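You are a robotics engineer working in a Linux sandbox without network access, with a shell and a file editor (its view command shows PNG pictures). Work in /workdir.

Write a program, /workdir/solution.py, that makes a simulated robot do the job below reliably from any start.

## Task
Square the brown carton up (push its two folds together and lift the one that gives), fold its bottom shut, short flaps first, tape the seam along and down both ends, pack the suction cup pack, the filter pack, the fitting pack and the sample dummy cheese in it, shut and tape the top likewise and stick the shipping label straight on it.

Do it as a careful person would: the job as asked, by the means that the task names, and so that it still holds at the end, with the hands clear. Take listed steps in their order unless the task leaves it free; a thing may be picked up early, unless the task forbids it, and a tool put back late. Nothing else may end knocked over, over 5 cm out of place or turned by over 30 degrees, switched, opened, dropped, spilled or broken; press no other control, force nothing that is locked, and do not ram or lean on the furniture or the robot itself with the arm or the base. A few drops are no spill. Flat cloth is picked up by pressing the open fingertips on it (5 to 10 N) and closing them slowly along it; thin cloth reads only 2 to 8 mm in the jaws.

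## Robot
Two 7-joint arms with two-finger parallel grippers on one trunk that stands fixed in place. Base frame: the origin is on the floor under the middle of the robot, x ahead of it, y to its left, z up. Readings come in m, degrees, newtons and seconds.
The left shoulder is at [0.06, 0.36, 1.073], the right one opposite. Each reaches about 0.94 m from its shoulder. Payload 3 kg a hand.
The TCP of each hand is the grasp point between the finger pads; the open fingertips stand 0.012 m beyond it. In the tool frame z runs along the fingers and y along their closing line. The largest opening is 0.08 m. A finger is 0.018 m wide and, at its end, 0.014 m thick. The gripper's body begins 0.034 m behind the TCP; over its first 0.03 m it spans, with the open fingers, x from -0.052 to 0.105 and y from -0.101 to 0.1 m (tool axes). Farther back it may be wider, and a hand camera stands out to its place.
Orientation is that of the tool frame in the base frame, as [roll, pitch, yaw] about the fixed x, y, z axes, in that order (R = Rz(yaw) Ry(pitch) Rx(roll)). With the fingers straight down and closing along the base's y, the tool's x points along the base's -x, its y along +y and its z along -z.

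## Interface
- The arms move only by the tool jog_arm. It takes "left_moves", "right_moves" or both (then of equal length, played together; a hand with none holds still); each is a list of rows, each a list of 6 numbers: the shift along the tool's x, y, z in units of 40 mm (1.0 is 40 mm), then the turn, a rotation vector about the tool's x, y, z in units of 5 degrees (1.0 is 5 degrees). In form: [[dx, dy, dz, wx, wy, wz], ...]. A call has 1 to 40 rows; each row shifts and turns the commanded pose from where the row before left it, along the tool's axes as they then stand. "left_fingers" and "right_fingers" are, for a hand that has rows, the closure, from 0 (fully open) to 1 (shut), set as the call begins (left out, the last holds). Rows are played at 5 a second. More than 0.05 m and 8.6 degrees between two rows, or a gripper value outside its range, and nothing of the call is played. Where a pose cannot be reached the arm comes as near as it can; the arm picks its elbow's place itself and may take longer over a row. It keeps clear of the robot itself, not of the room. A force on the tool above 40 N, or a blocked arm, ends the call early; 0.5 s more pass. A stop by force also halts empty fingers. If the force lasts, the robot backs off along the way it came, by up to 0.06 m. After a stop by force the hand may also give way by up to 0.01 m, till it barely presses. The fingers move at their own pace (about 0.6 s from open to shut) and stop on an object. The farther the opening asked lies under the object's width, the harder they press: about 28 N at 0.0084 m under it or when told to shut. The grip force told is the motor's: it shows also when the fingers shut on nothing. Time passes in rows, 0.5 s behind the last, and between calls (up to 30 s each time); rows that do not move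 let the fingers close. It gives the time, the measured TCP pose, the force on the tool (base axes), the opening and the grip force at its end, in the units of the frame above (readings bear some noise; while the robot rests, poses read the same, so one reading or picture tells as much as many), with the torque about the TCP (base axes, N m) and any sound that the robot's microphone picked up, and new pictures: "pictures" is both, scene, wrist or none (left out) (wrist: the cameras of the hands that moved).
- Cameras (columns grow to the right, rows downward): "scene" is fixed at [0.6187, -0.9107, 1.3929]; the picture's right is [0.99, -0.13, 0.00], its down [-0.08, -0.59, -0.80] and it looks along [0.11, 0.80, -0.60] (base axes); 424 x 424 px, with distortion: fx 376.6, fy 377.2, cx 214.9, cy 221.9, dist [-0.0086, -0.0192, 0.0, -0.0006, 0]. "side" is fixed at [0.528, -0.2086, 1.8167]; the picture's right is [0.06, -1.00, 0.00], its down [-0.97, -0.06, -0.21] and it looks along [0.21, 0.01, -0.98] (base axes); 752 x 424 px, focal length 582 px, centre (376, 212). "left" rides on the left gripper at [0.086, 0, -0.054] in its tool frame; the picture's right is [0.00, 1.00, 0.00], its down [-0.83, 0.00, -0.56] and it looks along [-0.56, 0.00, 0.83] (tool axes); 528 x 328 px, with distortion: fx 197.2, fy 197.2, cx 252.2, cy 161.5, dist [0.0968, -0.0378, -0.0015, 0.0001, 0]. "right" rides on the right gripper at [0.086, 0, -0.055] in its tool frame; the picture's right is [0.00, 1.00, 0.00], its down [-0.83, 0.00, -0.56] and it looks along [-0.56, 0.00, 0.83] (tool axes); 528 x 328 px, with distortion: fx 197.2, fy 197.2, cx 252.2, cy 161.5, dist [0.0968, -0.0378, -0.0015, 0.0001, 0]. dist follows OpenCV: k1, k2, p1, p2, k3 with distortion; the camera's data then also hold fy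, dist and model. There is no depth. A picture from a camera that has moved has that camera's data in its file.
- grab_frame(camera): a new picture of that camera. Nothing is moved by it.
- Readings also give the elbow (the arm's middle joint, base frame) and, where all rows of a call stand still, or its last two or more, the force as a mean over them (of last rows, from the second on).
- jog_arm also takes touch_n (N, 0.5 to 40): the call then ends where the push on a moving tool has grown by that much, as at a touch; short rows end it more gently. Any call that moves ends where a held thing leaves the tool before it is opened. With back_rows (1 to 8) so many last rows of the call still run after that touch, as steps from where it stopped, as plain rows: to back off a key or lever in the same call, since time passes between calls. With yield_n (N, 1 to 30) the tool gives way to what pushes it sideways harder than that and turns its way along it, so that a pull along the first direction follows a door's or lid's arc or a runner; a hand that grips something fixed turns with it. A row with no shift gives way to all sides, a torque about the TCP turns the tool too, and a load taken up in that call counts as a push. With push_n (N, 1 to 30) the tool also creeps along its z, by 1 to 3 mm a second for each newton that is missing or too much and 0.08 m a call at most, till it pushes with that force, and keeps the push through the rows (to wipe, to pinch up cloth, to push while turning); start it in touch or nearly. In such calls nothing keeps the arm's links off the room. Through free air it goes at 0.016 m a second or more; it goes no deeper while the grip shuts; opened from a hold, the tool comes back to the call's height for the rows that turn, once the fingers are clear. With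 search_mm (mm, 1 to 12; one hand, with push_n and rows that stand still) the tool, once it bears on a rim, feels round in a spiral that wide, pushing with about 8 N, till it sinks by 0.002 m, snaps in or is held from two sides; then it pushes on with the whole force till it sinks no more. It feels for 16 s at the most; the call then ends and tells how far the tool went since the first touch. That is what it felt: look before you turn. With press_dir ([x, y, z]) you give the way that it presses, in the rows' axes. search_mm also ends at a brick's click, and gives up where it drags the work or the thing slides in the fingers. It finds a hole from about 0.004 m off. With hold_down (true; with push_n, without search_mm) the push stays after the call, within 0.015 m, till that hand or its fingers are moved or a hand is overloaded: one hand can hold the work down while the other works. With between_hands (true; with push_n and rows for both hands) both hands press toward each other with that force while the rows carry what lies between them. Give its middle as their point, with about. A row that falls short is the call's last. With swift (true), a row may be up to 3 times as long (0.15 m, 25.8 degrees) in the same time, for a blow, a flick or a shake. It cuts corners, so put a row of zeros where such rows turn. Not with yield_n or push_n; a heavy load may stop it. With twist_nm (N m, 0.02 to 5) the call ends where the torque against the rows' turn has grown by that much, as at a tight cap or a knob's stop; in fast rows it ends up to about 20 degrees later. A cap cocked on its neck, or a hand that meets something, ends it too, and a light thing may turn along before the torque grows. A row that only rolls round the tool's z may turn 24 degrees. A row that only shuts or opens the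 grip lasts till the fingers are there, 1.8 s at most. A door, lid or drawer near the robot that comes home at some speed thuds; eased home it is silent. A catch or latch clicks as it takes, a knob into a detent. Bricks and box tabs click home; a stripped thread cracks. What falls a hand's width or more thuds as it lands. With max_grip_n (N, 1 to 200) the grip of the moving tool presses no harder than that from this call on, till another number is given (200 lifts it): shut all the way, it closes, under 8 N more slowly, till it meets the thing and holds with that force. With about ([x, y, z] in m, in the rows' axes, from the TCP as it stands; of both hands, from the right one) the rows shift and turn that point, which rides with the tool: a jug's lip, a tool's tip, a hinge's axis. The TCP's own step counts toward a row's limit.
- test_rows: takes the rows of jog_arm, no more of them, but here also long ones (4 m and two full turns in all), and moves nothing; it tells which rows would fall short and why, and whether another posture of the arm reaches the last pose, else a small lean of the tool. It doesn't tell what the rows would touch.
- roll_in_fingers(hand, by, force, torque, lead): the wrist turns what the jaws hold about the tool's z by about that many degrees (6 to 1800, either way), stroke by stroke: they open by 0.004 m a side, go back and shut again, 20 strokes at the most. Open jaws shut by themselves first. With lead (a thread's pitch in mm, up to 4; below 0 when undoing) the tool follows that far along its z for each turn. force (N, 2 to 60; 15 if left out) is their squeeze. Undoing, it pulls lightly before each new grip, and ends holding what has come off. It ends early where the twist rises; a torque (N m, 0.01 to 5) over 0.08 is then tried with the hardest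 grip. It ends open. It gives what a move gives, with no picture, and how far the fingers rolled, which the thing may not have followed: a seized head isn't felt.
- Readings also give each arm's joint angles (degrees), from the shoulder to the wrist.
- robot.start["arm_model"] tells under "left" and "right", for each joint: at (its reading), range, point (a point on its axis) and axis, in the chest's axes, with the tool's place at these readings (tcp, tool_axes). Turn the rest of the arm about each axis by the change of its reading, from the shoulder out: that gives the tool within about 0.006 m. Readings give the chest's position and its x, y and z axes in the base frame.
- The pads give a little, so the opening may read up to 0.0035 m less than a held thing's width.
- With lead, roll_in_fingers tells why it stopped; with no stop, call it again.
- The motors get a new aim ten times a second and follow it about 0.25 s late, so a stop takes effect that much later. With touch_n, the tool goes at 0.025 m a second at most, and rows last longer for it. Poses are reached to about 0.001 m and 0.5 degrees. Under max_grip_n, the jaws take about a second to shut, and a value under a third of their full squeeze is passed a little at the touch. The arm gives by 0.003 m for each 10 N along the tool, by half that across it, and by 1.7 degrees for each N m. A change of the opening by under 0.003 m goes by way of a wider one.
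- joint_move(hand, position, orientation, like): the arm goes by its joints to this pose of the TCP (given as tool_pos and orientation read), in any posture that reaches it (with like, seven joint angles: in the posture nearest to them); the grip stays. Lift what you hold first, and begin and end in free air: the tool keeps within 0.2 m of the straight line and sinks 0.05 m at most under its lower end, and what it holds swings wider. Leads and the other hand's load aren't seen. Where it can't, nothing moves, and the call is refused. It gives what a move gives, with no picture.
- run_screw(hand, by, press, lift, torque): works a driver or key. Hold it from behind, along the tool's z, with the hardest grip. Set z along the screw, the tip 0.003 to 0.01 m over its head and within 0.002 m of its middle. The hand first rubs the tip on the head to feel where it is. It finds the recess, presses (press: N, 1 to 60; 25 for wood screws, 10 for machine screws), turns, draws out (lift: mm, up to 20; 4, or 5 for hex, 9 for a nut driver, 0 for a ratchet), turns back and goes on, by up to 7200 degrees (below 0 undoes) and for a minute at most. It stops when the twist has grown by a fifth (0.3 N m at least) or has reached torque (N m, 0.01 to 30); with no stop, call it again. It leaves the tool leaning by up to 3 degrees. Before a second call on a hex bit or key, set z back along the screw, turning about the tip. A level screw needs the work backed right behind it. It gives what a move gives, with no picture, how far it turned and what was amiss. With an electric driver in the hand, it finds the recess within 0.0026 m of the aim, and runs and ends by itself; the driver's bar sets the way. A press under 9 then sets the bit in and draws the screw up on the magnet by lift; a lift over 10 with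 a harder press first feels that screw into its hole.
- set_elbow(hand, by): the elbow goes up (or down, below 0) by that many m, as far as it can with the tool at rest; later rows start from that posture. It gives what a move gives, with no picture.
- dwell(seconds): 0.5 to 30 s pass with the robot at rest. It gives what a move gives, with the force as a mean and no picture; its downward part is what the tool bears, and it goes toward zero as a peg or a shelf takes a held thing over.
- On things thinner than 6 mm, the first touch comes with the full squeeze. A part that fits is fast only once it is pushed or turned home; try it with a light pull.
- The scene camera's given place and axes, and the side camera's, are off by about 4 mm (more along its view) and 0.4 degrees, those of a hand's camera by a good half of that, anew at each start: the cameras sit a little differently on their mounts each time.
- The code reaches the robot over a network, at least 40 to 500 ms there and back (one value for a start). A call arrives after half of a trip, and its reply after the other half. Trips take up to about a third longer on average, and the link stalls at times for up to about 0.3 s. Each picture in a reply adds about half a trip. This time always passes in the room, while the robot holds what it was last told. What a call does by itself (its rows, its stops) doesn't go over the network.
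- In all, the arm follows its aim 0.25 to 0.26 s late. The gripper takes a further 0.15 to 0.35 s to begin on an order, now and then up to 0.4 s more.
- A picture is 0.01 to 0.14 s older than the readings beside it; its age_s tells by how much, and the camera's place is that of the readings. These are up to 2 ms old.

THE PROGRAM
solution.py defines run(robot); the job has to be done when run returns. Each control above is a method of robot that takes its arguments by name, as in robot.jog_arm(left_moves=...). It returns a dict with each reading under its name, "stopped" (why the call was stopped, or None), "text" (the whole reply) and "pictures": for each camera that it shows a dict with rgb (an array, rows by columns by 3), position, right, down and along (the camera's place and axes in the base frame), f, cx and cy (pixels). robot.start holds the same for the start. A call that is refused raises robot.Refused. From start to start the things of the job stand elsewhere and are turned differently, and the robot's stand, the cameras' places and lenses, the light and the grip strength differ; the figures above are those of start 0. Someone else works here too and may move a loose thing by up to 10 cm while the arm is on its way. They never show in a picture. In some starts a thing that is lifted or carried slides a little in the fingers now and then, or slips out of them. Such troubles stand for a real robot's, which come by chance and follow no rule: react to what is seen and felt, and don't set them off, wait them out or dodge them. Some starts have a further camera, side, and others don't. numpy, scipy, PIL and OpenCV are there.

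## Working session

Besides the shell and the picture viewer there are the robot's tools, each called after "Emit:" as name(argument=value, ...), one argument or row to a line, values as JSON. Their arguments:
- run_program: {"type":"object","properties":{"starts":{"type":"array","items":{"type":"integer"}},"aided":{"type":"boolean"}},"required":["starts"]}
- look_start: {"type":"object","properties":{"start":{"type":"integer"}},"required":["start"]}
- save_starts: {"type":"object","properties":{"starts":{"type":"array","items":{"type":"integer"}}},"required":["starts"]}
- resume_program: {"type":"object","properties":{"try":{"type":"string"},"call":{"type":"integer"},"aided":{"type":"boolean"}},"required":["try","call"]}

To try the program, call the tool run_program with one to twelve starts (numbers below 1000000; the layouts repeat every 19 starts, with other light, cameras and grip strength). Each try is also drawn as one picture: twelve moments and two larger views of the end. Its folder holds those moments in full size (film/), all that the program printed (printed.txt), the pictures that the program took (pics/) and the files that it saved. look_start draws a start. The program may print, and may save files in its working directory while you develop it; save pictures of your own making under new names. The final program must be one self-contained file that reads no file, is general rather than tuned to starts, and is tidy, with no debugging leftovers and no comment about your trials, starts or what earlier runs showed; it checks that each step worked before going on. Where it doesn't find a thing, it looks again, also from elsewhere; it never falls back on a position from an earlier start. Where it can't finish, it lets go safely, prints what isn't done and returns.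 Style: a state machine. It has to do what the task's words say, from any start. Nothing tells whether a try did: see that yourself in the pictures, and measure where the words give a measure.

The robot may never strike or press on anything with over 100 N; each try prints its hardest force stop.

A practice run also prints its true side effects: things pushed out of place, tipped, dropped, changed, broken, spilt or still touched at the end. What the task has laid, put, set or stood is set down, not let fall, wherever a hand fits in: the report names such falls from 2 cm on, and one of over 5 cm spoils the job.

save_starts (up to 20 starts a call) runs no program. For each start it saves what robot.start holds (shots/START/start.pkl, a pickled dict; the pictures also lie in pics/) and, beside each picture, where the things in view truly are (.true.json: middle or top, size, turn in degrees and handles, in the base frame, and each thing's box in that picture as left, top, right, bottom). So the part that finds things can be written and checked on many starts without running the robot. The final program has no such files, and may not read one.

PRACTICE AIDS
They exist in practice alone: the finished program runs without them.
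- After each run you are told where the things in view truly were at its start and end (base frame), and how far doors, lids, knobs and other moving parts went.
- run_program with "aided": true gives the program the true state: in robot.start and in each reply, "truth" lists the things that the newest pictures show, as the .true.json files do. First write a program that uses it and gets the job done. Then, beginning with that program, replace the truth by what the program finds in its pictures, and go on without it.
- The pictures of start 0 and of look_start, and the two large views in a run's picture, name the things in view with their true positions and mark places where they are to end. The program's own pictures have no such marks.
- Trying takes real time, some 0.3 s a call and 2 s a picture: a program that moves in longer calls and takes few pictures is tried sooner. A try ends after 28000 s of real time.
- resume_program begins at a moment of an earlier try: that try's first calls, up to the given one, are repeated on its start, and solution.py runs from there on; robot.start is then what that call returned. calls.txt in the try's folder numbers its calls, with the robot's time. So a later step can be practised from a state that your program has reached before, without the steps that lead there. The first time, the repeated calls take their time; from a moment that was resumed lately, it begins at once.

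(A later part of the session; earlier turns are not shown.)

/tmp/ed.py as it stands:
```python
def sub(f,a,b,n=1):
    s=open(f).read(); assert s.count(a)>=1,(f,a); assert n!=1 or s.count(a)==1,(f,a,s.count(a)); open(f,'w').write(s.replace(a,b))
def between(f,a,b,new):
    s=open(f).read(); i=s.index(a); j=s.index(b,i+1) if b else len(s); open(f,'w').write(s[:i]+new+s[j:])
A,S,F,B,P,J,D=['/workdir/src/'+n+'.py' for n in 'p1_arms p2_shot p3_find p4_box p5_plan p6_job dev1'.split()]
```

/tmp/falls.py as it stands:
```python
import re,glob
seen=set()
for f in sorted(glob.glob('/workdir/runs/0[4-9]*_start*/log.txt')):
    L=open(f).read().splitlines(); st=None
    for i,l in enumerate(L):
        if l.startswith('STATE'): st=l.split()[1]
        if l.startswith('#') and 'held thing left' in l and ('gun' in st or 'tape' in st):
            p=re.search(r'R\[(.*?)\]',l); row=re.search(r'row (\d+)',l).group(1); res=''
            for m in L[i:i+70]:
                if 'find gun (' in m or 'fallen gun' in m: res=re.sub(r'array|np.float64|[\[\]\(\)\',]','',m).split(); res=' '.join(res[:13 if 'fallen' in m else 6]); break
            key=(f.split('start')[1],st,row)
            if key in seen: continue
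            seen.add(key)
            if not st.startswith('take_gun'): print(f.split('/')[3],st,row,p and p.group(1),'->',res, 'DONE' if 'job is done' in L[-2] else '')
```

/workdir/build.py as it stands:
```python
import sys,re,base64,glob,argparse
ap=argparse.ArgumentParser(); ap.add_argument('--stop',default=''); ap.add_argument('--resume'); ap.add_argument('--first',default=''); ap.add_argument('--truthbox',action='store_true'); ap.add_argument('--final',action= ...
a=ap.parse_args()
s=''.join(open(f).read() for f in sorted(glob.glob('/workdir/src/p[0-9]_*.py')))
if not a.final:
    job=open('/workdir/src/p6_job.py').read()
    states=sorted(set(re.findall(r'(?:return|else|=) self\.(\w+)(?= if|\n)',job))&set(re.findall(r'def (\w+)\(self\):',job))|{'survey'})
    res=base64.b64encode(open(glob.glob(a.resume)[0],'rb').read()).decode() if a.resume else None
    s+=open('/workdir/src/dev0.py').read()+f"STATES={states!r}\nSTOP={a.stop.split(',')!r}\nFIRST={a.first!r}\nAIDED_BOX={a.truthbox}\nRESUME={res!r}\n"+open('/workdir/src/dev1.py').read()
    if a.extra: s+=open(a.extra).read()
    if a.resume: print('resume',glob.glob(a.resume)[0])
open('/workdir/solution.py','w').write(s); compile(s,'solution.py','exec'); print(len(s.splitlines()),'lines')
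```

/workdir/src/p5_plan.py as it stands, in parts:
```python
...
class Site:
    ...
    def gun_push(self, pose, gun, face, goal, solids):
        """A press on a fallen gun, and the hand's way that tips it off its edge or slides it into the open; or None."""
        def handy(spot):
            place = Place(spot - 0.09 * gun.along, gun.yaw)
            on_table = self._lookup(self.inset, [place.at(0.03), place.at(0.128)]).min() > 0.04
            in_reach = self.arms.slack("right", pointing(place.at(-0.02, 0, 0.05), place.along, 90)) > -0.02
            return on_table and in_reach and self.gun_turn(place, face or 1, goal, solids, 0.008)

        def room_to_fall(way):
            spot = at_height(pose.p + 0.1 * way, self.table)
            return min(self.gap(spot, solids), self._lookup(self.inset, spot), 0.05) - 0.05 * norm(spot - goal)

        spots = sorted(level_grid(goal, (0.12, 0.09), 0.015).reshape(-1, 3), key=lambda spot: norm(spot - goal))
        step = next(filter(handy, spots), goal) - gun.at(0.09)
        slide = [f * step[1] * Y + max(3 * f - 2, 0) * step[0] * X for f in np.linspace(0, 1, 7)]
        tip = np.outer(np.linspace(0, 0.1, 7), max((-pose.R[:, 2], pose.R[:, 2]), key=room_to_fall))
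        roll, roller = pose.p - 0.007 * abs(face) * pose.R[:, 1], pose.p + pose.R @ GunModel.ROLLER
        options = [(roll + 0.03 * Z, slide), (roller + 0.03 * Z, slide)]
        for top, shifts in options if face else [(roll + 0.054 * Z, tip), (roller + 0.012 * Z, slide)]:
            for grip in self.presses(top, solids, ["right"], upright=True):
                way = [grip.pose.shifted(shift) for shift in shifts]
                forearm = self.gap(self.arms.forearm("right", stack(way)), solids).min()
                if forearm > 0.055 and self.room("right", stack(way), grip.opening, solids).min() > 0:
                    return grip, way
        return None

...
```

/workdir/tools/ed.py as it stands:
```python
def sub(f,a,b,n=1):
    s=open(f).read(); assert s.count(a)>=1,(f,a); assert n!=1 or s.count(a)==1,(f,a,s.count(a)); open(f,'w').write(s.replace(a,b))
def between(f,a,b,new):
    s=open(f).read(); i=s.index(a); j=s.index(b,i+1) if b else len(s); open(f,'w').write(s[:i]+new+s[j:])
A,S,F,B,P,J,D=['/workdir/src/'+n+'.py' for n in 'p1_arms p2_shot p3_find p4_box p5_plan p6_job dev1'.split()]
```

```bash
cd /workdir && cat > /tmp/x.py <<'EOF'
exec(open('/tmp/ed.py').read())
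sub(P,"""        options = [(roll + 0.03 * Z, slide), (roller + 0.03 * Z, slide)]
""","""        options = [(middle + 0.03 * Z, slide) for middle in (roll, roller, roll - 0.028 * X)]
""")
EOF
python3 - < /tmp/x.py
grep -n "fallen\|STATE" runs/073_start180/log.txt | tail -20; grep -n "class GunModel" -A40 src/p3_find.py | head -70; cat src/dev1.py | sed -n 1,114p
```

```text
184:# 139 look right ['see_fallen_gun', 'look_from']
186:# 141 look right ['see_fallen_gun', 'look_from']
187:    fallen gun ('roll', array([ 0.963, -0.388,  0.77 ]), 'handle', array([ 0.967, -0.257,  0.765]), -80, -1) None
188:PRINT fetch_gun: the right hand can't get at the fallen tape gun
192:STATE fetch_gun call 144 t=354 14:00:16
197:# 148 look right ['see_fallen_gun', 'look_from']
199:# 150 look right ['see_fallen_gun', 'look_from']
201:# 152 look right ['see_fallen_gun', 'look_from']
203:# 154 look right ['see_fallen_gun', 'look_from']
205:# 156 look right ['see_fallen_gun', 'look_from']
206:    fallen gun ('roll', array([ 0.963, -0.388,  0.77 ]), 'handle', array([ 0.967, -0.258,  0.764]), -80, -1) None
207:PRINT fetch_gun: the right hand can't get at the fallen tape gun
210:STATE fetch_gun call 158 t=377 14:00:31
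215:# 162 look right ['see_fallen_gun', 'look_from']
217:# 164 look right ['see_fallen_gun', 'look_from']
219:# 166 look right ['see_fallen_gun', 'look_from']
221:# 168 look right ['see_fallen_gun', 'look_from']
223:# 170 look right ['see_fallen_gun', 'look_from']
224:    fallen gun ('roll', array([ 0.963, -0.388,  0.77 ]), 'handle', array([ 0.967, -0.257,  0.766]), -80, -1) None
225:PRINT fetch_gun: the right hand can't get at the fallen tape gun
242:class GunModel:
243-    """Coloured spots on the tape gun. Its axes start in the roll's middle: toward the head, the roll and the hub."""
244-
245-    KINDS = ("orange", "blue", "plain")
246-    HANDLE, ROLLER = np.array([-0.128, -0.027, 0.0]), np.array([0.107, -0.06, 0.0])
247-    # The ways in which it can rest: the tilt of its hub's axis, and the range of its turn about that axis.
248-    RESTS = ((0, 0, 0), (177, 0, 0), *((90, k, k + 90) for k in range(0, 360, 90)))
249-
250-    def __init__(self):
251-        rim = [0.054 * heading(k) + c * Z for k in range(0, 360, 20) for c in (-0.021, 0.021)]
252-        handle = [self.HANDLE + (a, 0, c) for a in np.linspace(-0.052, 0.052, 8) for c in (-0.01, 0.01)]
253-        nose = [self.ROLLER + (-0.6 * b, b, c) for b in (0, 0.022) for c in (-0.02, 0, 0.02)]
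254-        plate = [(a, b, -0.029) for a in (-0.06, -0.02, 0.02) for b in (-0.034, 0.003)] + [(0.08, -0.047, -0.029)]
255-        spots = [(p, unit(at_height(p, 0)), "orange") for p in rim] + [(p, -Z, "plain") for p in plate]
256-        spots += [(p, 0 * Z, "blue") for p in handle] + [(p, 0 * Z, "orange") for p in nose]
257-        for (radius, kind), k, side in product(((0.046, "orange"), (0.028, "blue")), range(0, 360, 30), (1, -1)):
258-            if side > 0 or radius * sin(k) > 0.02:
259-                spots.append((radius * heading(k) + 0.025 * side * Z, side * Z, kind))
260-        self.points, self.normals = (np.array([spot[i] for spot in spots], float) for i in (0, 1))
261-        self.kinds = np.array([[spot[2] == kind for kind in self.KINDS] for spot in spots], np.float32)
262-        hull = [0.055 * heading(k) + c * Z for k in range(0, 360, 30) for c in (-0.027, 0.027)]
263-        hull += [self.HANDLE + (-0.06, b, c) for b in (-0.011, 0.011) for c in (-0.015, 0.015)]
264-        self.hull = np.array(hull + [self.ROLLER + 0.012 * heading(k) for k in (-90, -30, 30)])
265-
266-    def _scores(self, views, gun, strictness):
267-        """For each of these poses: how many spots show their colour, less a share of those that are in view."""
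268-        points, total = gun.p[:, None] + self.points @ np.swapaxes(gun.R, 1, 2), 0.0
269-        for shot, image in views:
270-            toward = np.einsum("nij,ni->nj", gun.R, shot.eye - gun.p)
271-            facing = toward @ self.normals.T / np.linalg.norm(toward, axis=1, keepdims=True)
272-            weights = np.where(self.normals.any(axis=1), np.clip(3 * facing, 0, 1), 1.0)
273-            found = shot.sample(image, points)
274-            matches = np.sum(found[..., :3] * self.kinds, axis=2)
275-            total += np.sum(weights * (matches - strictness * found[..., 3]), axis=1)
276-        return total
277-
278-    def _fit(self, views, spots, table, tilt, first, last):
279-        """Breeds poses of one way of resting, starting at these spots. Gives the best one's score and that pose."""
280-        random = np.random.default_rng(0)
281-        places, angles = random.choice(spots, 2000), random.uniform((0, tilt, first), (360, tilt, last), (2000, 3))
282-        for spread in np.geomspace(1, 0.08, 12):

# ======== dev harness
import zlib
_orig_find=Pattern.find
def _logged_find(self,shots,centre,half,yaws=None):
    r=_orig_find(self,shots,centre,half,yaws)
    name={id(i.pattern):i.name for i in ITEMS}.get(id(self)) or {id(FLAT_CARTON):'brown carton',id(LABEL):'shipping label',id(STUCK_LABEL):'shipping label',id(LABEL_END):'label end'}.get(id(self))
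    if name:
        t=TRUTH.get(name)
        if r is None: log('    find',name,'NONE')
        elif t:
            c=np.array(t['centre'])+(.075*heading(t['yaw']) if name=='brown carton' else 0)
            log('    find %s at %.3f %.3f yaw %.0f score %.2f err %.1f %.1f mm %.1f deg'%(name,*r.p[:2],r.yaw,r.score,*(1e3*(r.p-c)[:2]),wrap(r.yaw-t['yaw'],90)))
        else: log('    find %s at %.3f %.3f yaw %.0f score %.2f'%(name,*r.p[:2],r.yaw,r.score))
    return r
Pattern.find=_logged_find
def _wrap_tumbled(c):
    f=c.find_tumbled
    def g(self,*a):
        r=f(self,*a); t=TRUTH.get(self.name,{}); log('    tumbled',self.name,r and (r[0].p,round(r[0].yaw),round(r[0].score,2),r[1]),'| true',t.get('centre'),t.get('yaw'),t.get('tilt')); return r
    c.find_tumbled=g
_wrap_tumbled(Pack); _wrap_tumbled(Cheese)
_orig_gun=find_gun
def find_gun(shots,centre,half):
    r=_orig_gun(shots,centre,half); t=TRUTH.get('blue tape gun')
    log('    find gun',r and (r.p,round(r.yaw,1),round(r.score,2)),t and (t.get('handles'),t['yaw'])); return r
_orig_fallen=GunModel.find
def _fallen(m,*a):
    r=_orig_fallen(m,*a); t=TRUTH.get('blue tape gun')
    log('    fallen gun',r and ('roll',r.p.round(3),'handle',(r.p+r.R@m.HANDLE).round(3),round(azimuth(r.R[:,0])),round(r.R[2,2])),t and (t.get('handles'),t['yaw'],t['tilt'])); return r
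GunModel.find=_fallen
_orig_roller=find_roller
def find_roller(*a):
    r=_orig_roller(*a); t=SPY[0].fresh.get('blue tape gun'); log('    roller',r,'tilt',SPY[0].job.gun_tilt,t and t.get('tilt')); return r
def true_box(T,rim):
    f,b=T['brown carton'],T['brown carton back wall']; F,B=np.array(f['centre']),np.array(b['centre'])
    yaw=wrap(f['yaw'],180); d=(B-F)*np.sign(B[1]-F[1]); c=(F+B)/2
    if 'brown carton left wall' in T: skew=(T['brown carton left wall']['now']-90)*(1 if rim>.88 else -1)
    else: skew=azimuth(d)-90-yaw
    return Place(at_height(c,rim),float(yaw+0)),float(skew)
def flapstr(new):
    c=new.get('brown carton',{})
    return ' '.join([str(c.get('centre')),'yaw',str(c.get('yaw')),'tilt',str(c.get('tilt'))]+sorted(''.join(w[0] for w in k.split()[2:4])+'='+str(round(v['now'])) for k,v in new.items() if 'now' in v))
_real_box=globals().get('find_box')
SPY=[None]
def find_box(shot,box,*a,**k):
    spy=SPY[0]; T=dict(spy.fresh)
    if AIDED_BOX and not('brown carton' in T and 'brown carton back wall' in T):
        spy.grab_frame(camera='scene'); T.update(spy.fresh)
    ok='brown carton' in T and 'brown carton back wall' in T
    t=true_box(T,box.p[2]) if ok else None
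    if ok: log('    truebox %s yaw %.1f skew %.1f |'%(t[0].p,t[0].yaw,t[1]),flapstr(T))
    if AIDED_BOX: return t
    r=_real_box(shot,box,*a,**k); log('    box %s yaw %.1f skew %.1f score %.2f'%(r[0].p,r[0].yaw,r[1],r[0].score),*a[1:]); return r
DEBUG_ANGLES=True
_cover=tape_contrast
def tape_contrast(*a):
    r=_cover(*a); log('    tape cover',np.round(r if len(r)>2 else _cover(*a[:2],a[2]+[(a[2][0][0],-.046)]),2)); return r
_place=Job.roller_place
def _logged_place(self):
    r=_place(self); log('    rollerplace %.4f %.4f'%r); return r
Job.roller_place=_logged_place
_wait=Arms.wait
def _logged_wait(self,seconds):
    _wait(self,seconds)
    if TRUTH and DEBUG_ANGLES: angles(self)
Arms.wait=_logged_wait
def enc(x):
    if isinstance(x,Item): return ('#item',ITEMS.index(x))
    if isinstance(x,tuple) and hasattr(x,'_fields'): return ('#nt',type(x).__name__,[enc(v) for v in x])
    if isinstance(x,Site): return ('#site',{k:enc(v) for k,v in x.__dict__.items() if k not in('arms','grid')})
    if isinstance(x,Counter): return ('#cnt',dict(x))
    if isinstance(x,dict): return ('#dict',[(enc(k),enc(v)) for k,v in x.items()])
    if isinstance(x,list): return [enc(v) for v in x]
    if isinstance(x,np.ndarray) and x.size>1000: return x.astype(np.float16)
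    return x
def dec(x,job):
    if isinstance(x,tuple) and x and isinstance(x[0],str) and x[0].startswith('#'):
        if x[0]=='#item': return ITEMS[x[1]]
        if x[0]=='#nt': return globals()[x[1]](*[dec(v,job) for v in x[2]])
        if x[0]=='#cnt': return Counter(x[1])
        if x[0]=='#dict': return {dec(k,job):dec(v,job) for k,v in x[1]}
        s=Site.__new__(Site); s.__dict__={k:dec(v,job) for k,v in x[1].items()}; s.arms=job.arms; s.__dict__.setdefault('blocked',[]); s.grid=level_grid((*s.MIDDLE,s.table),s.HALF,s.PITCH); return s
    if isinstance(x,list): return [dec(v,job) for v in x]
    if isinstance(x,np.ndarray) and x.dtype==np.float16: return x.astype(np.float32)
    return x
def run(robot):
    global BASE
    spy=SPY[0]=Spy(robot); names=[n for n in STATES]
    def wrapstate(n):
        f=getattr(Job,n)
        def g(self):
            call=spy.n+BASE
            key=n+('_top' if self.upright else '')
            spy.job=self; spy.state=key
            log('STATE',key,'call',call,'t=%.0f'%self.arms.reply['time'],_time.strftime('%H:%M:%S',_time.gmtime()))
            d={k:enc(v) for k,v in self.__dict__.items() if k not in('robot','arms','survey')}
            open('state_%03d_%s.pkl'%(call,key),'wb').write(zlib.compress(pickle.dumps((n,call,d,enc(self.arms.aim)))))
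            if key in STOP: return None
            try: return f(self)
            except (Setback,spy.Refused): raise
            except Exception: log('BUG',traceback.format_exc()); raise
        g.__name__=n; setattr(Job,n,g)
    for n in names: wrapstate(n)
    if RESUME:
        n,BASE,d,aim=pickle.loads(zlib.decompress(base64.b64decode(RESUME)))
        job=Job.__new__(Job); job.robot=spy
        if 'chest position' not in spy.start: spy.start['chest position']=[0,0,1.073]
        fresh=Job(spy); job.__dict__.update(fresh.__dict__); job.__dict__.update({k:dec(v,job) for k,v in d.items()}); job.arms.aim=dec(aim,job)
        job.survey=getattr(job,FIRST or n)
    else: job=Job(spy)
    try: job.run()
    except Exception: log(traceback.format_exc()); raise
    log('END t=%.0f calls %d'%(job.arms.reply['time'],spy.n+BASE))
```

```bash
cd /workdir && python3 build.py --resume 'runs/073_start180/state_095*' --stop turn_over && ls -la solution.py
```

```text
resume runs/073_start180/state_095_fetch_gun.pkl
2501 lines
-rw-r--r-- 1 agent agent 164363 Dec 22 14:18 solution.py
```

Emit:
resume_program(
  try="073_start180",
  call=95,
)

```text
start 180: the program ran to its end; ended at 574 s after 131 calls; force stops 0; side effects: none; picture: runs/074_start180/film.png
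truly, at the start (base frame, m): brown carton middle [0.695, -0.123, 0.742], turned -72.0 degrees; suction cup pack middle [0.607, 0.221, 0.758], turned -87.0 degrees; brown carton inside top [0.654, -0.136, 0.818], turned -72.0 degrees; filter pack middle [0.799, 0.219, 0.76], turned -42.0 degrees; fitting pack middle [0.731, 0.108, 0.754], turned -4.0 degrees; sample dummy cheese middle [0.602, 0.067, 0.758], turned -93.0 degrees; shipping label middle [0.907, 0.152, 0.815], turned -114.0 degrees; brown carton back bottom flap middle [0.659, -0.292, 0.751], turned to 0.0 degrees (shut 90.0, open 0.0); brown carton right bottom flap middle [0.672, -0.32, 0.744], turned to -0.0 degrees (shut 90.0, open 0.0); brown carton back wall middle [0.741, -0.266, 0.751], turned to 178.0 degrees (shut 90.0, open 0.0); brown carton front bottom flap middle [0.612, -0.15, 0.742], turned to 0.0 degrees (shut 90.0, open 0.0); brown carton left bottom flap middle [0.607, -0.12, 0.748], turned to 0.0 degrees (shut 90.0, open 0.0); brown carton left wall middle [0.685, -0.095, 0.748], turned to 2.0 degrees (shut 90.0, open 0.0); brown carton back top flap middle [0.823, -0.239, 0.751], turned to 0.0 degrees (shut 90.0, open 0.0); brown carton front top flap middle [0.777, -0.096, 0.742], turned to 0.0 degrees (shut 90.0, open 0.0); brown carton left top flap middle [0.764, -0.069, 0.748], turned to 0.0 degrees (shut 90.0, open 0.0)
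truly, at the end (base frame, m): brown carton middle [0.685, -0.261, 0.864], turned 2.0 degrees; suction cup pack middle [0.607, 0.221, 0.758], turned -87.0 degrees; brown carton inside top [0.683, -0.184, 0.906], turned 2.0 degrees; filter pack middle [0.799, 0.219, 0.76], turned -42.0 degrees; fitting pack middle [0.731, 0.108, 0.754], turned -4.0 degrees; sample dummy cheese middle [0.602, 0.067, 0.758], turned -93.0 degrees; shipping label middle [0.907, 0.152, 0.815], turned -114.0 degrees; brown carton right bottom flap middle [0.755, -0.18, 0.908], turned to 89.9 degrees (shut 90.0, open 0.0); brown carton back bottom flap middle [0.688, -0.145, 0.912], turned to 90.2 degrees (shut 90.0, open 0.0); brown carton front bottom flap middle [0.684, -0.222, 0.912], turned to 90.2 degrees (shut 90.0, open 0.0); brown carton right wall middle [0.793, -0.181, 0.864], turned to 87.7 degrees (shut 90.0, open 0.0); brown carton left bottom flap middle [0.617, -0.187, 0.908], turned to 89.9 degrees (shut 90.0, open 0.0); brown carton back wall middle [0.687, -0.107, 0.864], turned to 92.3 degrees (shut 90.0, open 0.0); brown carton right top flap middle [0.793, -0.181, 0.782], turned to 0.0 degrees (shut 90.0, open 0.0); brown carton left wall middle [0.579, -0.187, 0.864], turned to 87.7 degrees (shut 90.0, open 0.0); brown carton back top flap middle [0.687, -0.108, 0.778], turned to 1.8 degrees (shut 90.0, open 0.0)
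truly, parts that move: brown carton back bottom flap turns from 90 (shut) to 0 (open) degrees: 0 at the start, -106.9 to 90.3 on the way, 90.2 at the end; brown carton right bottom flap turns from 90 (shut) to 0 (open) degrees: -0 at the start, -1.5 to 109.9 on the way, 89.9 at the end; brown carton back wall turns from 90 (shut) to 0 (open) degrees: 178 at the start, 47.2 to 178 on the way, 92.3 at the end; brown carton front bottom flap turns from 90 (shut) to 0 (open) degrees: 0 at the start, -112 to 90.3 on the way, 90.2 at the end; brown carton left bottom flap turns from 90 (shut) to 0 (open) degrees: 0 at the start, -6 to 107.6 on the way, 89.9 at the end; brown carton left wall turns from 90 (shut) to 0 (open) degrees: 2 at the start, 2 to 132.8 on the way, 87.7 at the end; brown carton back top flap turns from 90 (shut) to 0 (open) degrees: 0 at the start, -0.8 to 3.9 on the way, 1.8 at the end; brown carton front top flap turns from 90 (shut) to 0 (open) degrees: 0 at the start, -0.4 to 3.3 on the way, 0.8 at the end
Not done: pack the suction cup pack; pack the filter pack; pack the fitting pack; pack the sample dummy cheese; shut and tape its top; stick the label on
```

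```bash
cd /workdir && grep -n "fallen\|STATE\|PRINT\|find gun\|tape cover" runs/074_start180/log.txt | grep -v "look right" | cut -c1-200; rm -f v/a.png; R=073 python3 - < /tmp/fin.py; ls -la v/a.png
```

```text
1:STATE fetch_gun call 95 t=263 14:21:05
18:    fallen gun ('roll', array([ 0.963, -0.387,  0.77 ]), 'handle', array([ 0.966, -0.256,  0.765]), -79, -1) None
26:STATE fetch_gun call 117 t=321 14:21:31
40:    fallen gun ('roll', array([ 0.71 , -0.583,  0.77 ]), 'handle', array([ 0.707, -0.452,  0.765]), -77, -1) None
51:STATE fetch_gun call 139 t=382 14:21:59
65:    fallen gun ('roll', array([ 0.762, -0.53 ,  0.767]), 'handle', array([ 0.634, -0.558,  0.767]), 1, 1) None
66:STATE fold_right_flap call 151 t=400 14:22:10
70:STATE hold_flaps call 154 t=414 14:22:15
75:STATE see_seam call 158 t=425 14:22:21
79:STATE take_gun call 160 t=428 14:22:24
82:    find gun (array([ 0.631 , -0.5522,  0.7398]), np.float64(0.1), 0.82) None
87:STATE aim_gun call 166 t=444 14:22:36
100:STATE tape_far_half call 174 t=460 14:22:53
118:STATE shift_hold call 189 t=487 14:23:13
122:STATE tape_near_half call 192 t=495 14:23:18
129:STATE cut_tape call 198 t=511 14:23:30
145:STATE return_gun call 211 t=535 14:23:46
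152:    find gun (array([ 0.6652, -0.5347,  0.7398]), np.float64(16.8), 0.81) None
153:STATE check_tape call 217 t=556 14:23:56
158:    tape cover [0.71 0.7  0.72 0.76 0.76 0.72 0.67 0.63 0.59 0.59 0.59]
161:    tape cover [0.86 0.77 0.77]
165:    tape cover [0.68 0.66 0.68]
167:STATE turn_over call 226 t=574 14:24:03
168:PRINT Not done: pack the suction cup pack; pack the filter pack; pack the fitting pack; pack the sample dummy cheese; shut and tape its top; stick the label on
(624, 1488, 3)
-rw-r--r-- 1 agent agent 1036442 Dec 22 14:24 v/a.png
```

View /workdir/runs/074_start180/film.png

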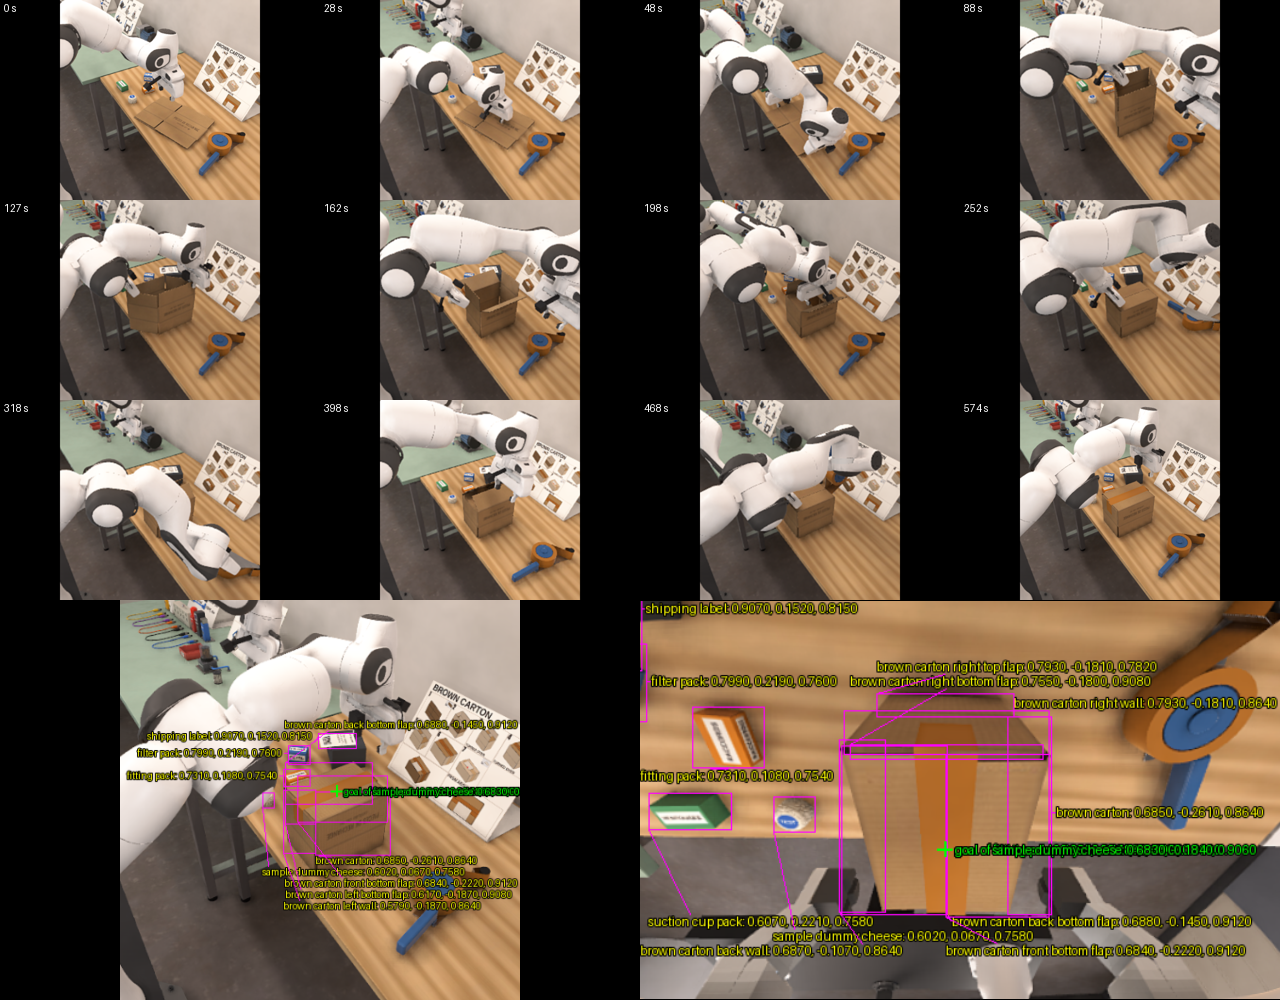

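View /workdir/v/a.png

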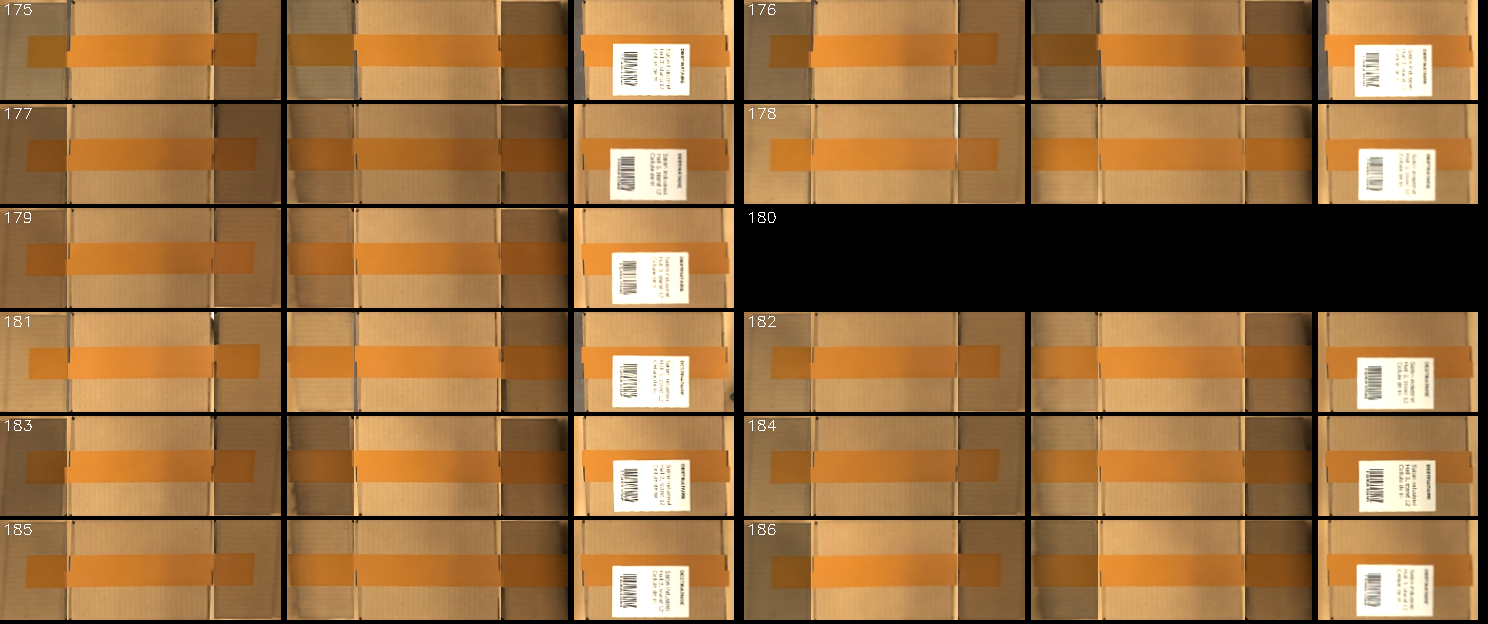

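```bash
cd /workdir && python3 - < /tmp/falls.py; cat /tmp/fin.py
```

```text
052_start72 aim_gun 10 0.729 -0.575 1.145 -> find gun 0.5723 -0.6908 0.7397 -13.7 DONE
053_start77 aim_gun 8 0.697 -0.696 1.091 -> find gun 0.6275 -0.7369 0.7402 -8.0 
053_start79 return_gun 19 0.691 -0.489 1.116 ->  
053_start82 return_gun 15 0.675 -0.455 1.166 ->  
055_start91 aim_gun_top 7 0.717 -0.461 0.927 -> find gun 0.6407 -0.581 0.7399 1.3 DONE
055_start93 tape_far_half 9 0.799 -0.220 1.139 ->  
055_start97 aim_gun 7 0.671 -0.479 0.922 -> find gun 0.606 -0.6142 0.7399 11.6 DONE
055_start97 return_gun_top 1 0.682 -0.614 0.859 -> find gun 0.6541 -0.643 0.7399 20.9 DONE
055_start98 aim_gun_top 8 0.674 -0.583 0.903 -> find gun 0.7013 -0.6942 0.7399 15.0 DONE
056_start93 fetch_gun 28 0.736 -0.562 1.069 -> fallen gun 0.563 -0.317 -12 -1 0.567 -0.305 0.76 -5.0 176 
056_start93 aim_gun 8 0.667 -0.433 0.936 -> find gun 0.6543 -0.5109 0.7397 -9.7 
058_start103 aim_gun 18 0.758 -0.358 1.011 -> fallen gun 0.707 -0.395 43 -1 None DONE
058_start103 aim_gun_top 10 0.684 -0.506 0.920 -> find gun 0.7068 -0.6233 0.74 19.0 DONE
058_start107 return_gun 1 0.681 -0.624 0.859 -> find gun 0.663 -0.6105 0.74 -21.4 DONE
058_start113 aim_gun_top 13 0.673 -0.460 0.951 -> find gun 0.6548 -0.5505 0.7401 -2.9 DONE
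058_start114 aim_gun 9 0.670 -0.412 0.950 -> find gun 0.5626 -0.5664 0.7399 12.2 
063_start118 aim_gun_top 8 0.706 -0.490 0.916 -> find gun 0.7145 -0.7013 0.7399 35.5 DONE
063_start119 return_gun 20 0.678 -0.375 1.015 -> fallen gun None None 
064_start100 return_gun 6 0.679 -0.403 0.996 -> fallen gun roll 0.689 -0.335 0.794 handle 0.816 -0.309 0.773 -168 0 0.817 
064_start93 return_gun 20 0.667 -0.346 1.009 -> fallen gun roll 0.89 -0.526 0.77 handle 0.958 -0.414 0.765 -110 -1 0.959 
064_start94 aim_gun 1 0.832 -0.197 1.076 -> fallen gun roll 0.971 -0.082 0.767 handle 1.072 0. 0.767 -153 1 0.8 
064_start95 return_gun 13 0.638 -0.462 0.941 -> find gun 0.6376 -0.5024 0.7397 26.6 
064_start96 aim_gun 7 0.739 -0.549 0.916 -> find gun 0.7143 -0.6932 0.7398 -4.4 
065_start129 aim_gun_top 15 0.729 -0.373 1.000 -> fallen gun roll 0.865 -0.305 0.77 handle 0.743 -0.353 0.769 33 -1 None DONE
065_start132 return_gun 40 0.673 -0.654 0.859 -> find gun 0.6477 -0.6867 0.7399 24.5 DONE
067_start139 return_gun 25 0.664 -0.506 0.962 -> find gun 0.4801 -0.5043 0.7404 -2.1 
067_start144 aim_gun 15 0.730 -0.384 1.000 -> fallen gun roll 0.897 -0.306 0.77 handle 0.767 -0.32 0.769 18 -1 None DONE
068_start156 return_gun_top 3 0.733 -0.613 0.855 -> find gun 0.6931 -0.6766 0.7399 12.8 DONE
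072_start152 return_gun_top 22 0.642 -0.395 0.959 -> find gun 0.5098 -0.3179 0.74 -31.6 DONE
072_start165 return_gun_top 35 0.730 -0.481 0.884 -> find gun 0.7133 -0.3819 0.7399 -36.8 DONE
073_start180 aim_gun 32 0.761 -0.342 1.159 -> fallen gun roll 0.965 -0.387 0.77 handle 0.965 -0.257 0.766 -78 -1 None 
exec(open('/workdir/vt.py').read())
R=os.environ['R']; ims=[]
for d in sorted(glob.glob(f'/workdir/runs/{R}_start*'),key=lambda s:int(s.split('start')[1])):
    fs=sorted(glob.glob(d+'/shot_*.pkl')); meta=[(f,pickle.load(open(f,'rb'))) for f in fs]
    row=[]
    for st in ('check_tape','check_tape_top'):
        sh=[f for f,p in meta if p.get('extra',{}).get('state')==st][-3:]
        if len(sh)<3: row+= [np.zeros((100,300,3))]; continue
        part=[]
        S=load(sh[1]); box=Place(*S.extra['box'])
        S0=load(sh[0]); top=S0.sample(S0.colour,np.array([[box.at(a,b,.002) for a in np.arange(-.11,.11,.0015)] for b in np.arange(.075,-.075,-.0015)]))
        ends=[]
        for f,end in zip(sh[1:],(-1,1)):
            S=load(f); ends.append(S.sample(S.colour,np.array([[box.at(end*.108,b,-h) for h in np.arange(0,.1,.0015)[::end]] for b in np.arange(.075,-.075,-.0015)])))
        row.append(np.hstack([ends[0],top,ends[1],np.zeros((len(top),6,3))]))
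    sh=[f for f,p in meta if p.get('extra',{}).get('state')=='check_label_top']
    if sh:
        S=load(sh[-1]); box=Place(*S.extra['box']); row.append(S.sample(S.colour,np.array([[box.at(a,b,.002) for a in np.arange(-.12,.12,.0015)] for b in np.arange(.075,-.075,-.0015)])))
    h=max(r.shape[0] for r in row); im=np.ascontiguousarray(np.hstack([np.pad(r,((0,h-r.shape[0]),(0,0),(0,0))) for r in row]).clip(0,255).astype(np.uint8))
    cv2.putText(im,d.split('start')[1],(2,14),0,.5,(255,255,255),1); ims.append(np.pad(im,((0,4),(0,10),(0,0))))
save(ims,2)
```

```bash
cd /workdir && python3 - < /tmp/lint.py; awk 'length>120' src/p*.py; python3 build.py --final && cp solution.py solution_075.py && cp -r src src_bak_075 && grep -n "log(\|TRUTH\|pickle\|open(" solution.py; md5sum solution.py; wc solution.py
```

```text
noattr Item find_tumbled
unused glimpsed shot
unused glimpsed points
noattr Cheese upright
noattr Cheese pattern
noattr Pack upright
noattr Pack upright
never used __getattr__
2334 lines
286:    # log(red / green), log(blue / green) and how far they may stray
386:            logs = np.log(cv2.GaussianBlur(self.colour, (0, 0), 0.5) + 4)
391:                kind = np.exp(-(stray / spread) ** 4) * np.clip((grey - np.log(22)) / 0.5, 0, 1)
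732:        view = cv2.GaussianBlur(np.log(shot.sample(shot.colour, grid + self.height * Z) + 8), (0, 0), 0.9)
775:    depth = np.log(rgb[..., 0] / rgb[..., 2])
a8849e2a0a35a156997911ff2324832c  solution.py
  2334  14312 122750 solution.py
```

Emit:
run_program(
  starts=[187,188,189,190,191,192,193,194,195,196,197,198],
)

```text
start 187: the program ran to its end; ended at 1127 s after 429 calls; force stops 0; side effects: none; picture: runs/075_start187/film.png
truly, at the start (base frame, m): brown carton middle [0.738, -0.222, 0.742], turned -118.0 degrees; suction cup pack middle [0.695, 0.247, 0.758], turned -66.0 degrees; brown carton inside top [0.7, -0.203, 0.818], turned -118.0 degrees; filter pack middle [0.811, -0.056, 0.76], turned -48.0 degrees; fitting pack middle [0.693, -0.029, 0.754], turned 65.0 degrees; sample dummy cheese middle [0.776, 0.063, 0.758], turned -62.0 degrees; shipping label middle [0.869, 0.128, 0.815], turned -101.0 degrees; brown carton back bottom flap middle [0.592, -0.315, 0.751], turned to 0.0 degrees (shut 90.0, open 0.0); brown carton right bottom flap middle [0.581, -0.343, 0.744], turned to -0.0 degrees (shut 90.0, open 0.0); brown carton back wall middle [0.668, -0.355, 0.751], turned to 178.0 degrees (shut 90.0, open 0.0); brown carton front bottom flap middle [0.661, -0.182, 0.742], turned to 0.0 degrees (shut 90.0, open 0.0); brown carton back top flap middle [0.745, -0.395, 0.751], turned to 0.0 degrees (shut 90.0, open 0.0); brown carton left bottom flap middle [0.679, -0.157, 0.748], turned to 0.0 degrees (shut 90.0, open 0.0); brown carton left wall middle [0.752, -0.196, 0.748], turned to 2.0 degrees (shut 90.0, open 0.0); brown carton front top flap middle [0.814, -0.262, 0.742], turned to 0.0 degrees (shut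 90.0, open 0.0); label feeder middle [0.894, 0.123, 0.777], turned -101.0 degrees
truly, at the end (base frame, m): brown carton middle [0.705, -0.282, 0.79], turned 180.0 degrees; suction cup pack middle [0.752, -0.205, 0.765], turned 180.0 degrees; brown carton inside top [0.705, -0.205, 0.748], turned 180.0 degrees; filter pack middle [0.667, -0.2, 0.767], turned 0.0 degrees; fitting pack middle [0.664, -0.205, 0.801], turned 0.0 degrees; sample dummy cheese middle [0.741, -0.203, 0.801], turned -102.0 degrees; shipping label middle [0.695, -0.233, 0.84], turned -91.0 degrees; blue tape gun middle [0.753, -0.676, 0.769], turned 23.0 degrees; label feeder middle [0.894, 0.123, 0.777], turned -101.0 degrees; brown carton back top flap middle [0.699, -0.167, 0.838], turned to 90.0 degrees (shut 90.0, open 0.0); brown carton back wall middle [0.7, -0.128, 0.79], turned to 92.4 degrees (shut 90.0, open 0.0); brown carton front top flap middle [0.705, -0.244, 0.838], turned to 90.1 degrees (shut 90.0, open 0.0)
truly, parts that move: brown carton back bottom flap turns from 90 (shut) to 0 (open) degrees: 0 at the start, -109.5 to 90.3 on the way, 90 at the end; brown carton right bottom flap turns from 90 (shut) to 0 (open) degrees: -0 at the start, -1 to 108.6 on the way, 89.7 at the end; brown carton back wall turns from 90 (shut) to 0 (open) degrees: 178 at the start, 45 to 178 on the way, 92.4 at the end; brown carton front bottom flap turns from 90 (shut) to 0 (open) degrees: 0 at the start, -108.1 to 90.3 on the way, 90 at the end; brown carton back top flap turns from 90 (shut) to 0 (open) degrees: 0 at the start, -108.8 to 90.3 on the way, 90 at the end; brown carton left bottom flap turns from 90 (shut) to 0 (open) degrees: 0 at the start, -4.8 to 107.2 on the way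, 89.7 at the end; brown carton left wall turns from 90 (shut) to 0 (open) degrees: 2 at the start, 2 to 135 on the way, 87.6 at the end; brown carton front top flap turns from 90 (shut) to 0 (open) degrees: 0 at the start, -107.6 to 90.3 on the way, 90.1 at the end
pack: the right hand's jaws read 0.000 m instead of 0.050 m
The job is done.

start 188: the program ran to its end; ended at 874 s after 363 calls; force stops 0; side effects: none; picture: runs/075_start188/film.png
truly, at the start (base frame, m): brown carton middle [0.681, -0.142, 0.742], turned -52.0 degrees; suction cup pack middle [0.679, 0.108, 0.758], turned -149.0 degrees; brown carton inside top [0.648, -0.168, 0.818], turned -52.0 degrees; filter pack middle [0.581, 0.072, 0.76], turned -57.0 degrees; fitting pack middle [0.727, 0.279, 0.754], turned 126.0 degrees; sample dummy cheese middle [0.794, 0.072, 0.758], turned -120.0 degrees; shipping label middle [0.921, 0.101, 0.815], turned -82.0 degrees; brown carton left bottom flap middle [0.598, -0.169, 0.748], turned to 0.0 degrees (shut 90.0, open 0.0); brown carton front bottom flap middle [0.613, -0.195, 0.742], turned to 0.0 degrees (shut 90.0, open 0.0); brown carton back bottom flap middle [0.705, -0.314, 0.751], turned to 0.0 degrees (shut 90.0, open 0.0); brown carton left wall middle [0.663, -0.119, 0.748], turned to 2.0 degrees (shut 90.0, open 0.0); brown carton back wall middle [0.773, -0.261, 0.751], turned to 178.0 degrees (shut 90.0, open 0.0); brown carton right bottom flap middle [0.726, -0.335, 0.744], turned to -0.0 degrees (shut 90.0, open 0.0); brown carton left top flap middle [0.728, -0.068, 0.748], turned to 0.0 degrees (shut 90.0, open 0.0); brown carton front top flap middle [0.75, -0.09, 0.742], turned to 0.0 degrees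 (shut 90.0, open 0.0); brown carton back top flap middle [0.841, -0.208, 0.751], turned to 0.0 degrees (shut 90.0, open 0.0)
truly, at the end (base frame, m): brown carton middle [0.704, -0.287, 0.79], turned 179.0 degrees; suction cup pack middle [0.755, -0.208, 0.765], turned 179.0 degrees; brown carton inside top [0.705, -0.211, 0.748], turned 179.0 degrees; filter pack middle [0.666, -0.21, 0.767], turned -1.0 degrees; fitting pack middle [0.664, -0.211, 0.801], turned -180.0 degrees; sample dummy cheese middle [0.74, -0.209, 0.801], turned -68.0 degrees; shipping label middle [0.694, -0.238, 0.84], turned -91.0 degrees; blue tape gun middle [0.811, -0.511, 0.769], turned 30.0 degrees; small round dummy cheese middle [0.718, -0.882, 0.771], turned -69.0 degrees; label feeder middle [0.947, 0.104, 0.777], turned -82.0 degrees; brown carton back top flap middle [0.699, -0.172, 0.838], turned to 90.0 degrees (shut 90.0, open 0.0); brown carton front top flap middle [0.705, -0.249, 0.838], turned to 90.1 degrees (shut 90.0, open 0.0); brown carton back wall middle [0.699, -0.134, 0.79], turned to 92.5 degrees (shut 90.0, open 0.0); small round dummy cheese middle [0.801, -0.882, 0.771], turned 153.0 degrees
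truly, parts that move: brown carton left bottom flap turns from 90 (shut) to 0 (open) degrees: 0 at the start, -4.5 to 108.3 on the way, 89.7 at the end; brown carton front bottom flap turns from 90 (shut) to 0 (open) degrees: 0 at the start, -112.4 to 90.3 on the way, 90 at the end; brown carton back bottom flap turns from 90 (shut) to 0 (open) degrees: 0 at the start, -106.3 to 90.3 on the way, 90 at the end; brown carton left wall turns from 90 (shut) to 0 (open) degrees: 2 at the start, 2 to 135 on the way, 87.5 at the end; brown carton back wall turns from 90 (shut) to 0 (open) degrees: 178 at the start, 45 to 178 on the way, 92.5 at the end; brown carton right bottom flap turns from 90 (shut) to 0 (open) degrees: -0 at the start, -1.8 to 112.6 on the way, 89.7 at the end; brown carton left top flap turns from 90 (shut) to 0 (open) degrees: 0 at the start, 0 to 95.7 on the way, 89.8 at the end; brown carton front top flap turns from 90 (shut) to 0 (open) degrees: 0 at the start, -109.8 to 90.3 on the way, 90.1 at the end
The job is done.

start 189: the program ran to its end; ended at 856 s after 367 calls; force stops 0; side effects: none; picture: runs/075_start189/film.png
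truly, at the start (base frame, m): brown carton middle [0.715, -0.205, 0.742], turned -90.0 degrees; suction cup pack middle [0.605, 0.125, 0.758], turned -86.0 degrees; brown carton inside top [0.673, -0.205, 0.818], turned -90.0 degrees; filter pack middle [0.592, -0.041, 0.76], turned 154.0 degrees; fitting pack middle [0.694, 0.083, 0.754], turned -85.0 degrees; sample dummy cheese middle [0.772, -0.041, 0.758], turned 162.0 degrees; shipping label middle [0.87, 0.065, 0.815], turned -90.0 degrees; brown carton back bottom flap middle [0.629, -0.355, 0.751], turned to 0.0 degrees (shut 90.0, open 0.0); brown carton front bottom flap middle [0.629, -0.205, 0.742], turned to 0.0 degrees (shut 90.0, open 0.0); brown carton left bottom flap middle [0.632, -0.175, 0.748], turned to 0.0 degrees (shut 90.0, open 0.0); brown carton right bottom flap middle [0.632, -0.385, 0.744], turned to -0.0 degrees (shut 90.0, open 0.0); brown carton back wall middle [0.715, -0.355, 0.751], turned to 178.0 degrees (shut 90.0, open 0.0); brown carton left wall middle [0.715, -0.175, 0.748], turned to 2.0 degrees (shut 90.0, open 0.0); brown carton right wall middle [0.715, -0.386, 0.744], turned to 2.0 degrees (shut 90.0, open 0.0); label feeder middle [0.896, 0.065, 0.777], turned -90.0 degrees; brown carton left top flap middle [0.797, -0.175, 0.748], turned to 0.0 degrees (shut 90.0, open 0.0)
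truly, at the end (base frame, m): brown carton middle [0.708, -0.288, 0.79], turned 180.0 degrees; suction cup pack middle [0.755, -0.212, 0.765], turned -180.0 degrees; brown carton inside top [0.708, -0.211, 0.748], turned 180.0 degrees; filter pack middle [0.667, -0.212, 0.767], turned 1.0 degrees; fitting pack middle [0.666, -0.209, 0.801], turned 0.0 degrees; sample dummy cheese middle [0.744, -0.211, 0.801], turned 112.0 degrees; shipping label middle [0.698, -0.243, 0.84], turned -90.0 degrees; blue tape gun middle [0.74, -0.639, 0.769], turned 10.0 degrees; label feeder middle [0.896, 0.065, 0.777], turned -90.0 degrees; brown carton front top flap middle [0.708, -0.25, 0.838], turned to 90.1 degrees (shut 90.0, open 0.0); brown carton back top flap middle [0.702, -0.172, 0.838], turned to 90.1 degrees (shut 90.0, open 0.0); brown carton back wall middle [0.702, -0.134, 0.79], turned to 92.4 degrees (shut 90.0, open 0.0)
truly, parts that move: brown carton back bottom flap turns from 90 (shut) to 0 (open) degrees: 0 at the start, -106.7 to 90.3 on the way, 90 at the end; brown carton front bottom flap turns from 90 (shut) to 0 (open) degrees: 0 at the start, -108.6 to 90.3 on the way, 90 at the end; brown carton left bottom flap turns from 90 (shut) to 0 (open) degrees: 0 at the start, -5.1 to 109.9 on the way, 89.7 at the end; brown carton right bottom flap turns from 90 (shut) to 0 (open) degrees: -0 at the start, -2.2 to 111.4 on the way, 89.7 at the end; brown carton back wall turns from 90 (shut) to 0 (open) degrees: 178 at the start, 45.4 to 178 on the way, 92.4 at the end; brown carton left wall turns from 90 (shut) to 0 (open) degrees: 2 at the start, 2 to 134.6 on the way, 87.6 at the end; brown carton right wall turns from 90 (shut) to 0 (open) degrees: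 2 at the start, 2 to 134.6 on the way, 87.6 at the end; brown carton left top flap turns from 90 (shut) to 0 (open) degrees: 0 at the start, 0 to 96.6 on the way, 89.8 at the end
The job is done.

start 190: the program ran to its end; ended at 1083 s after 399 calls; force stops 0; side effects: none; picture: runs/075_start190/film.png
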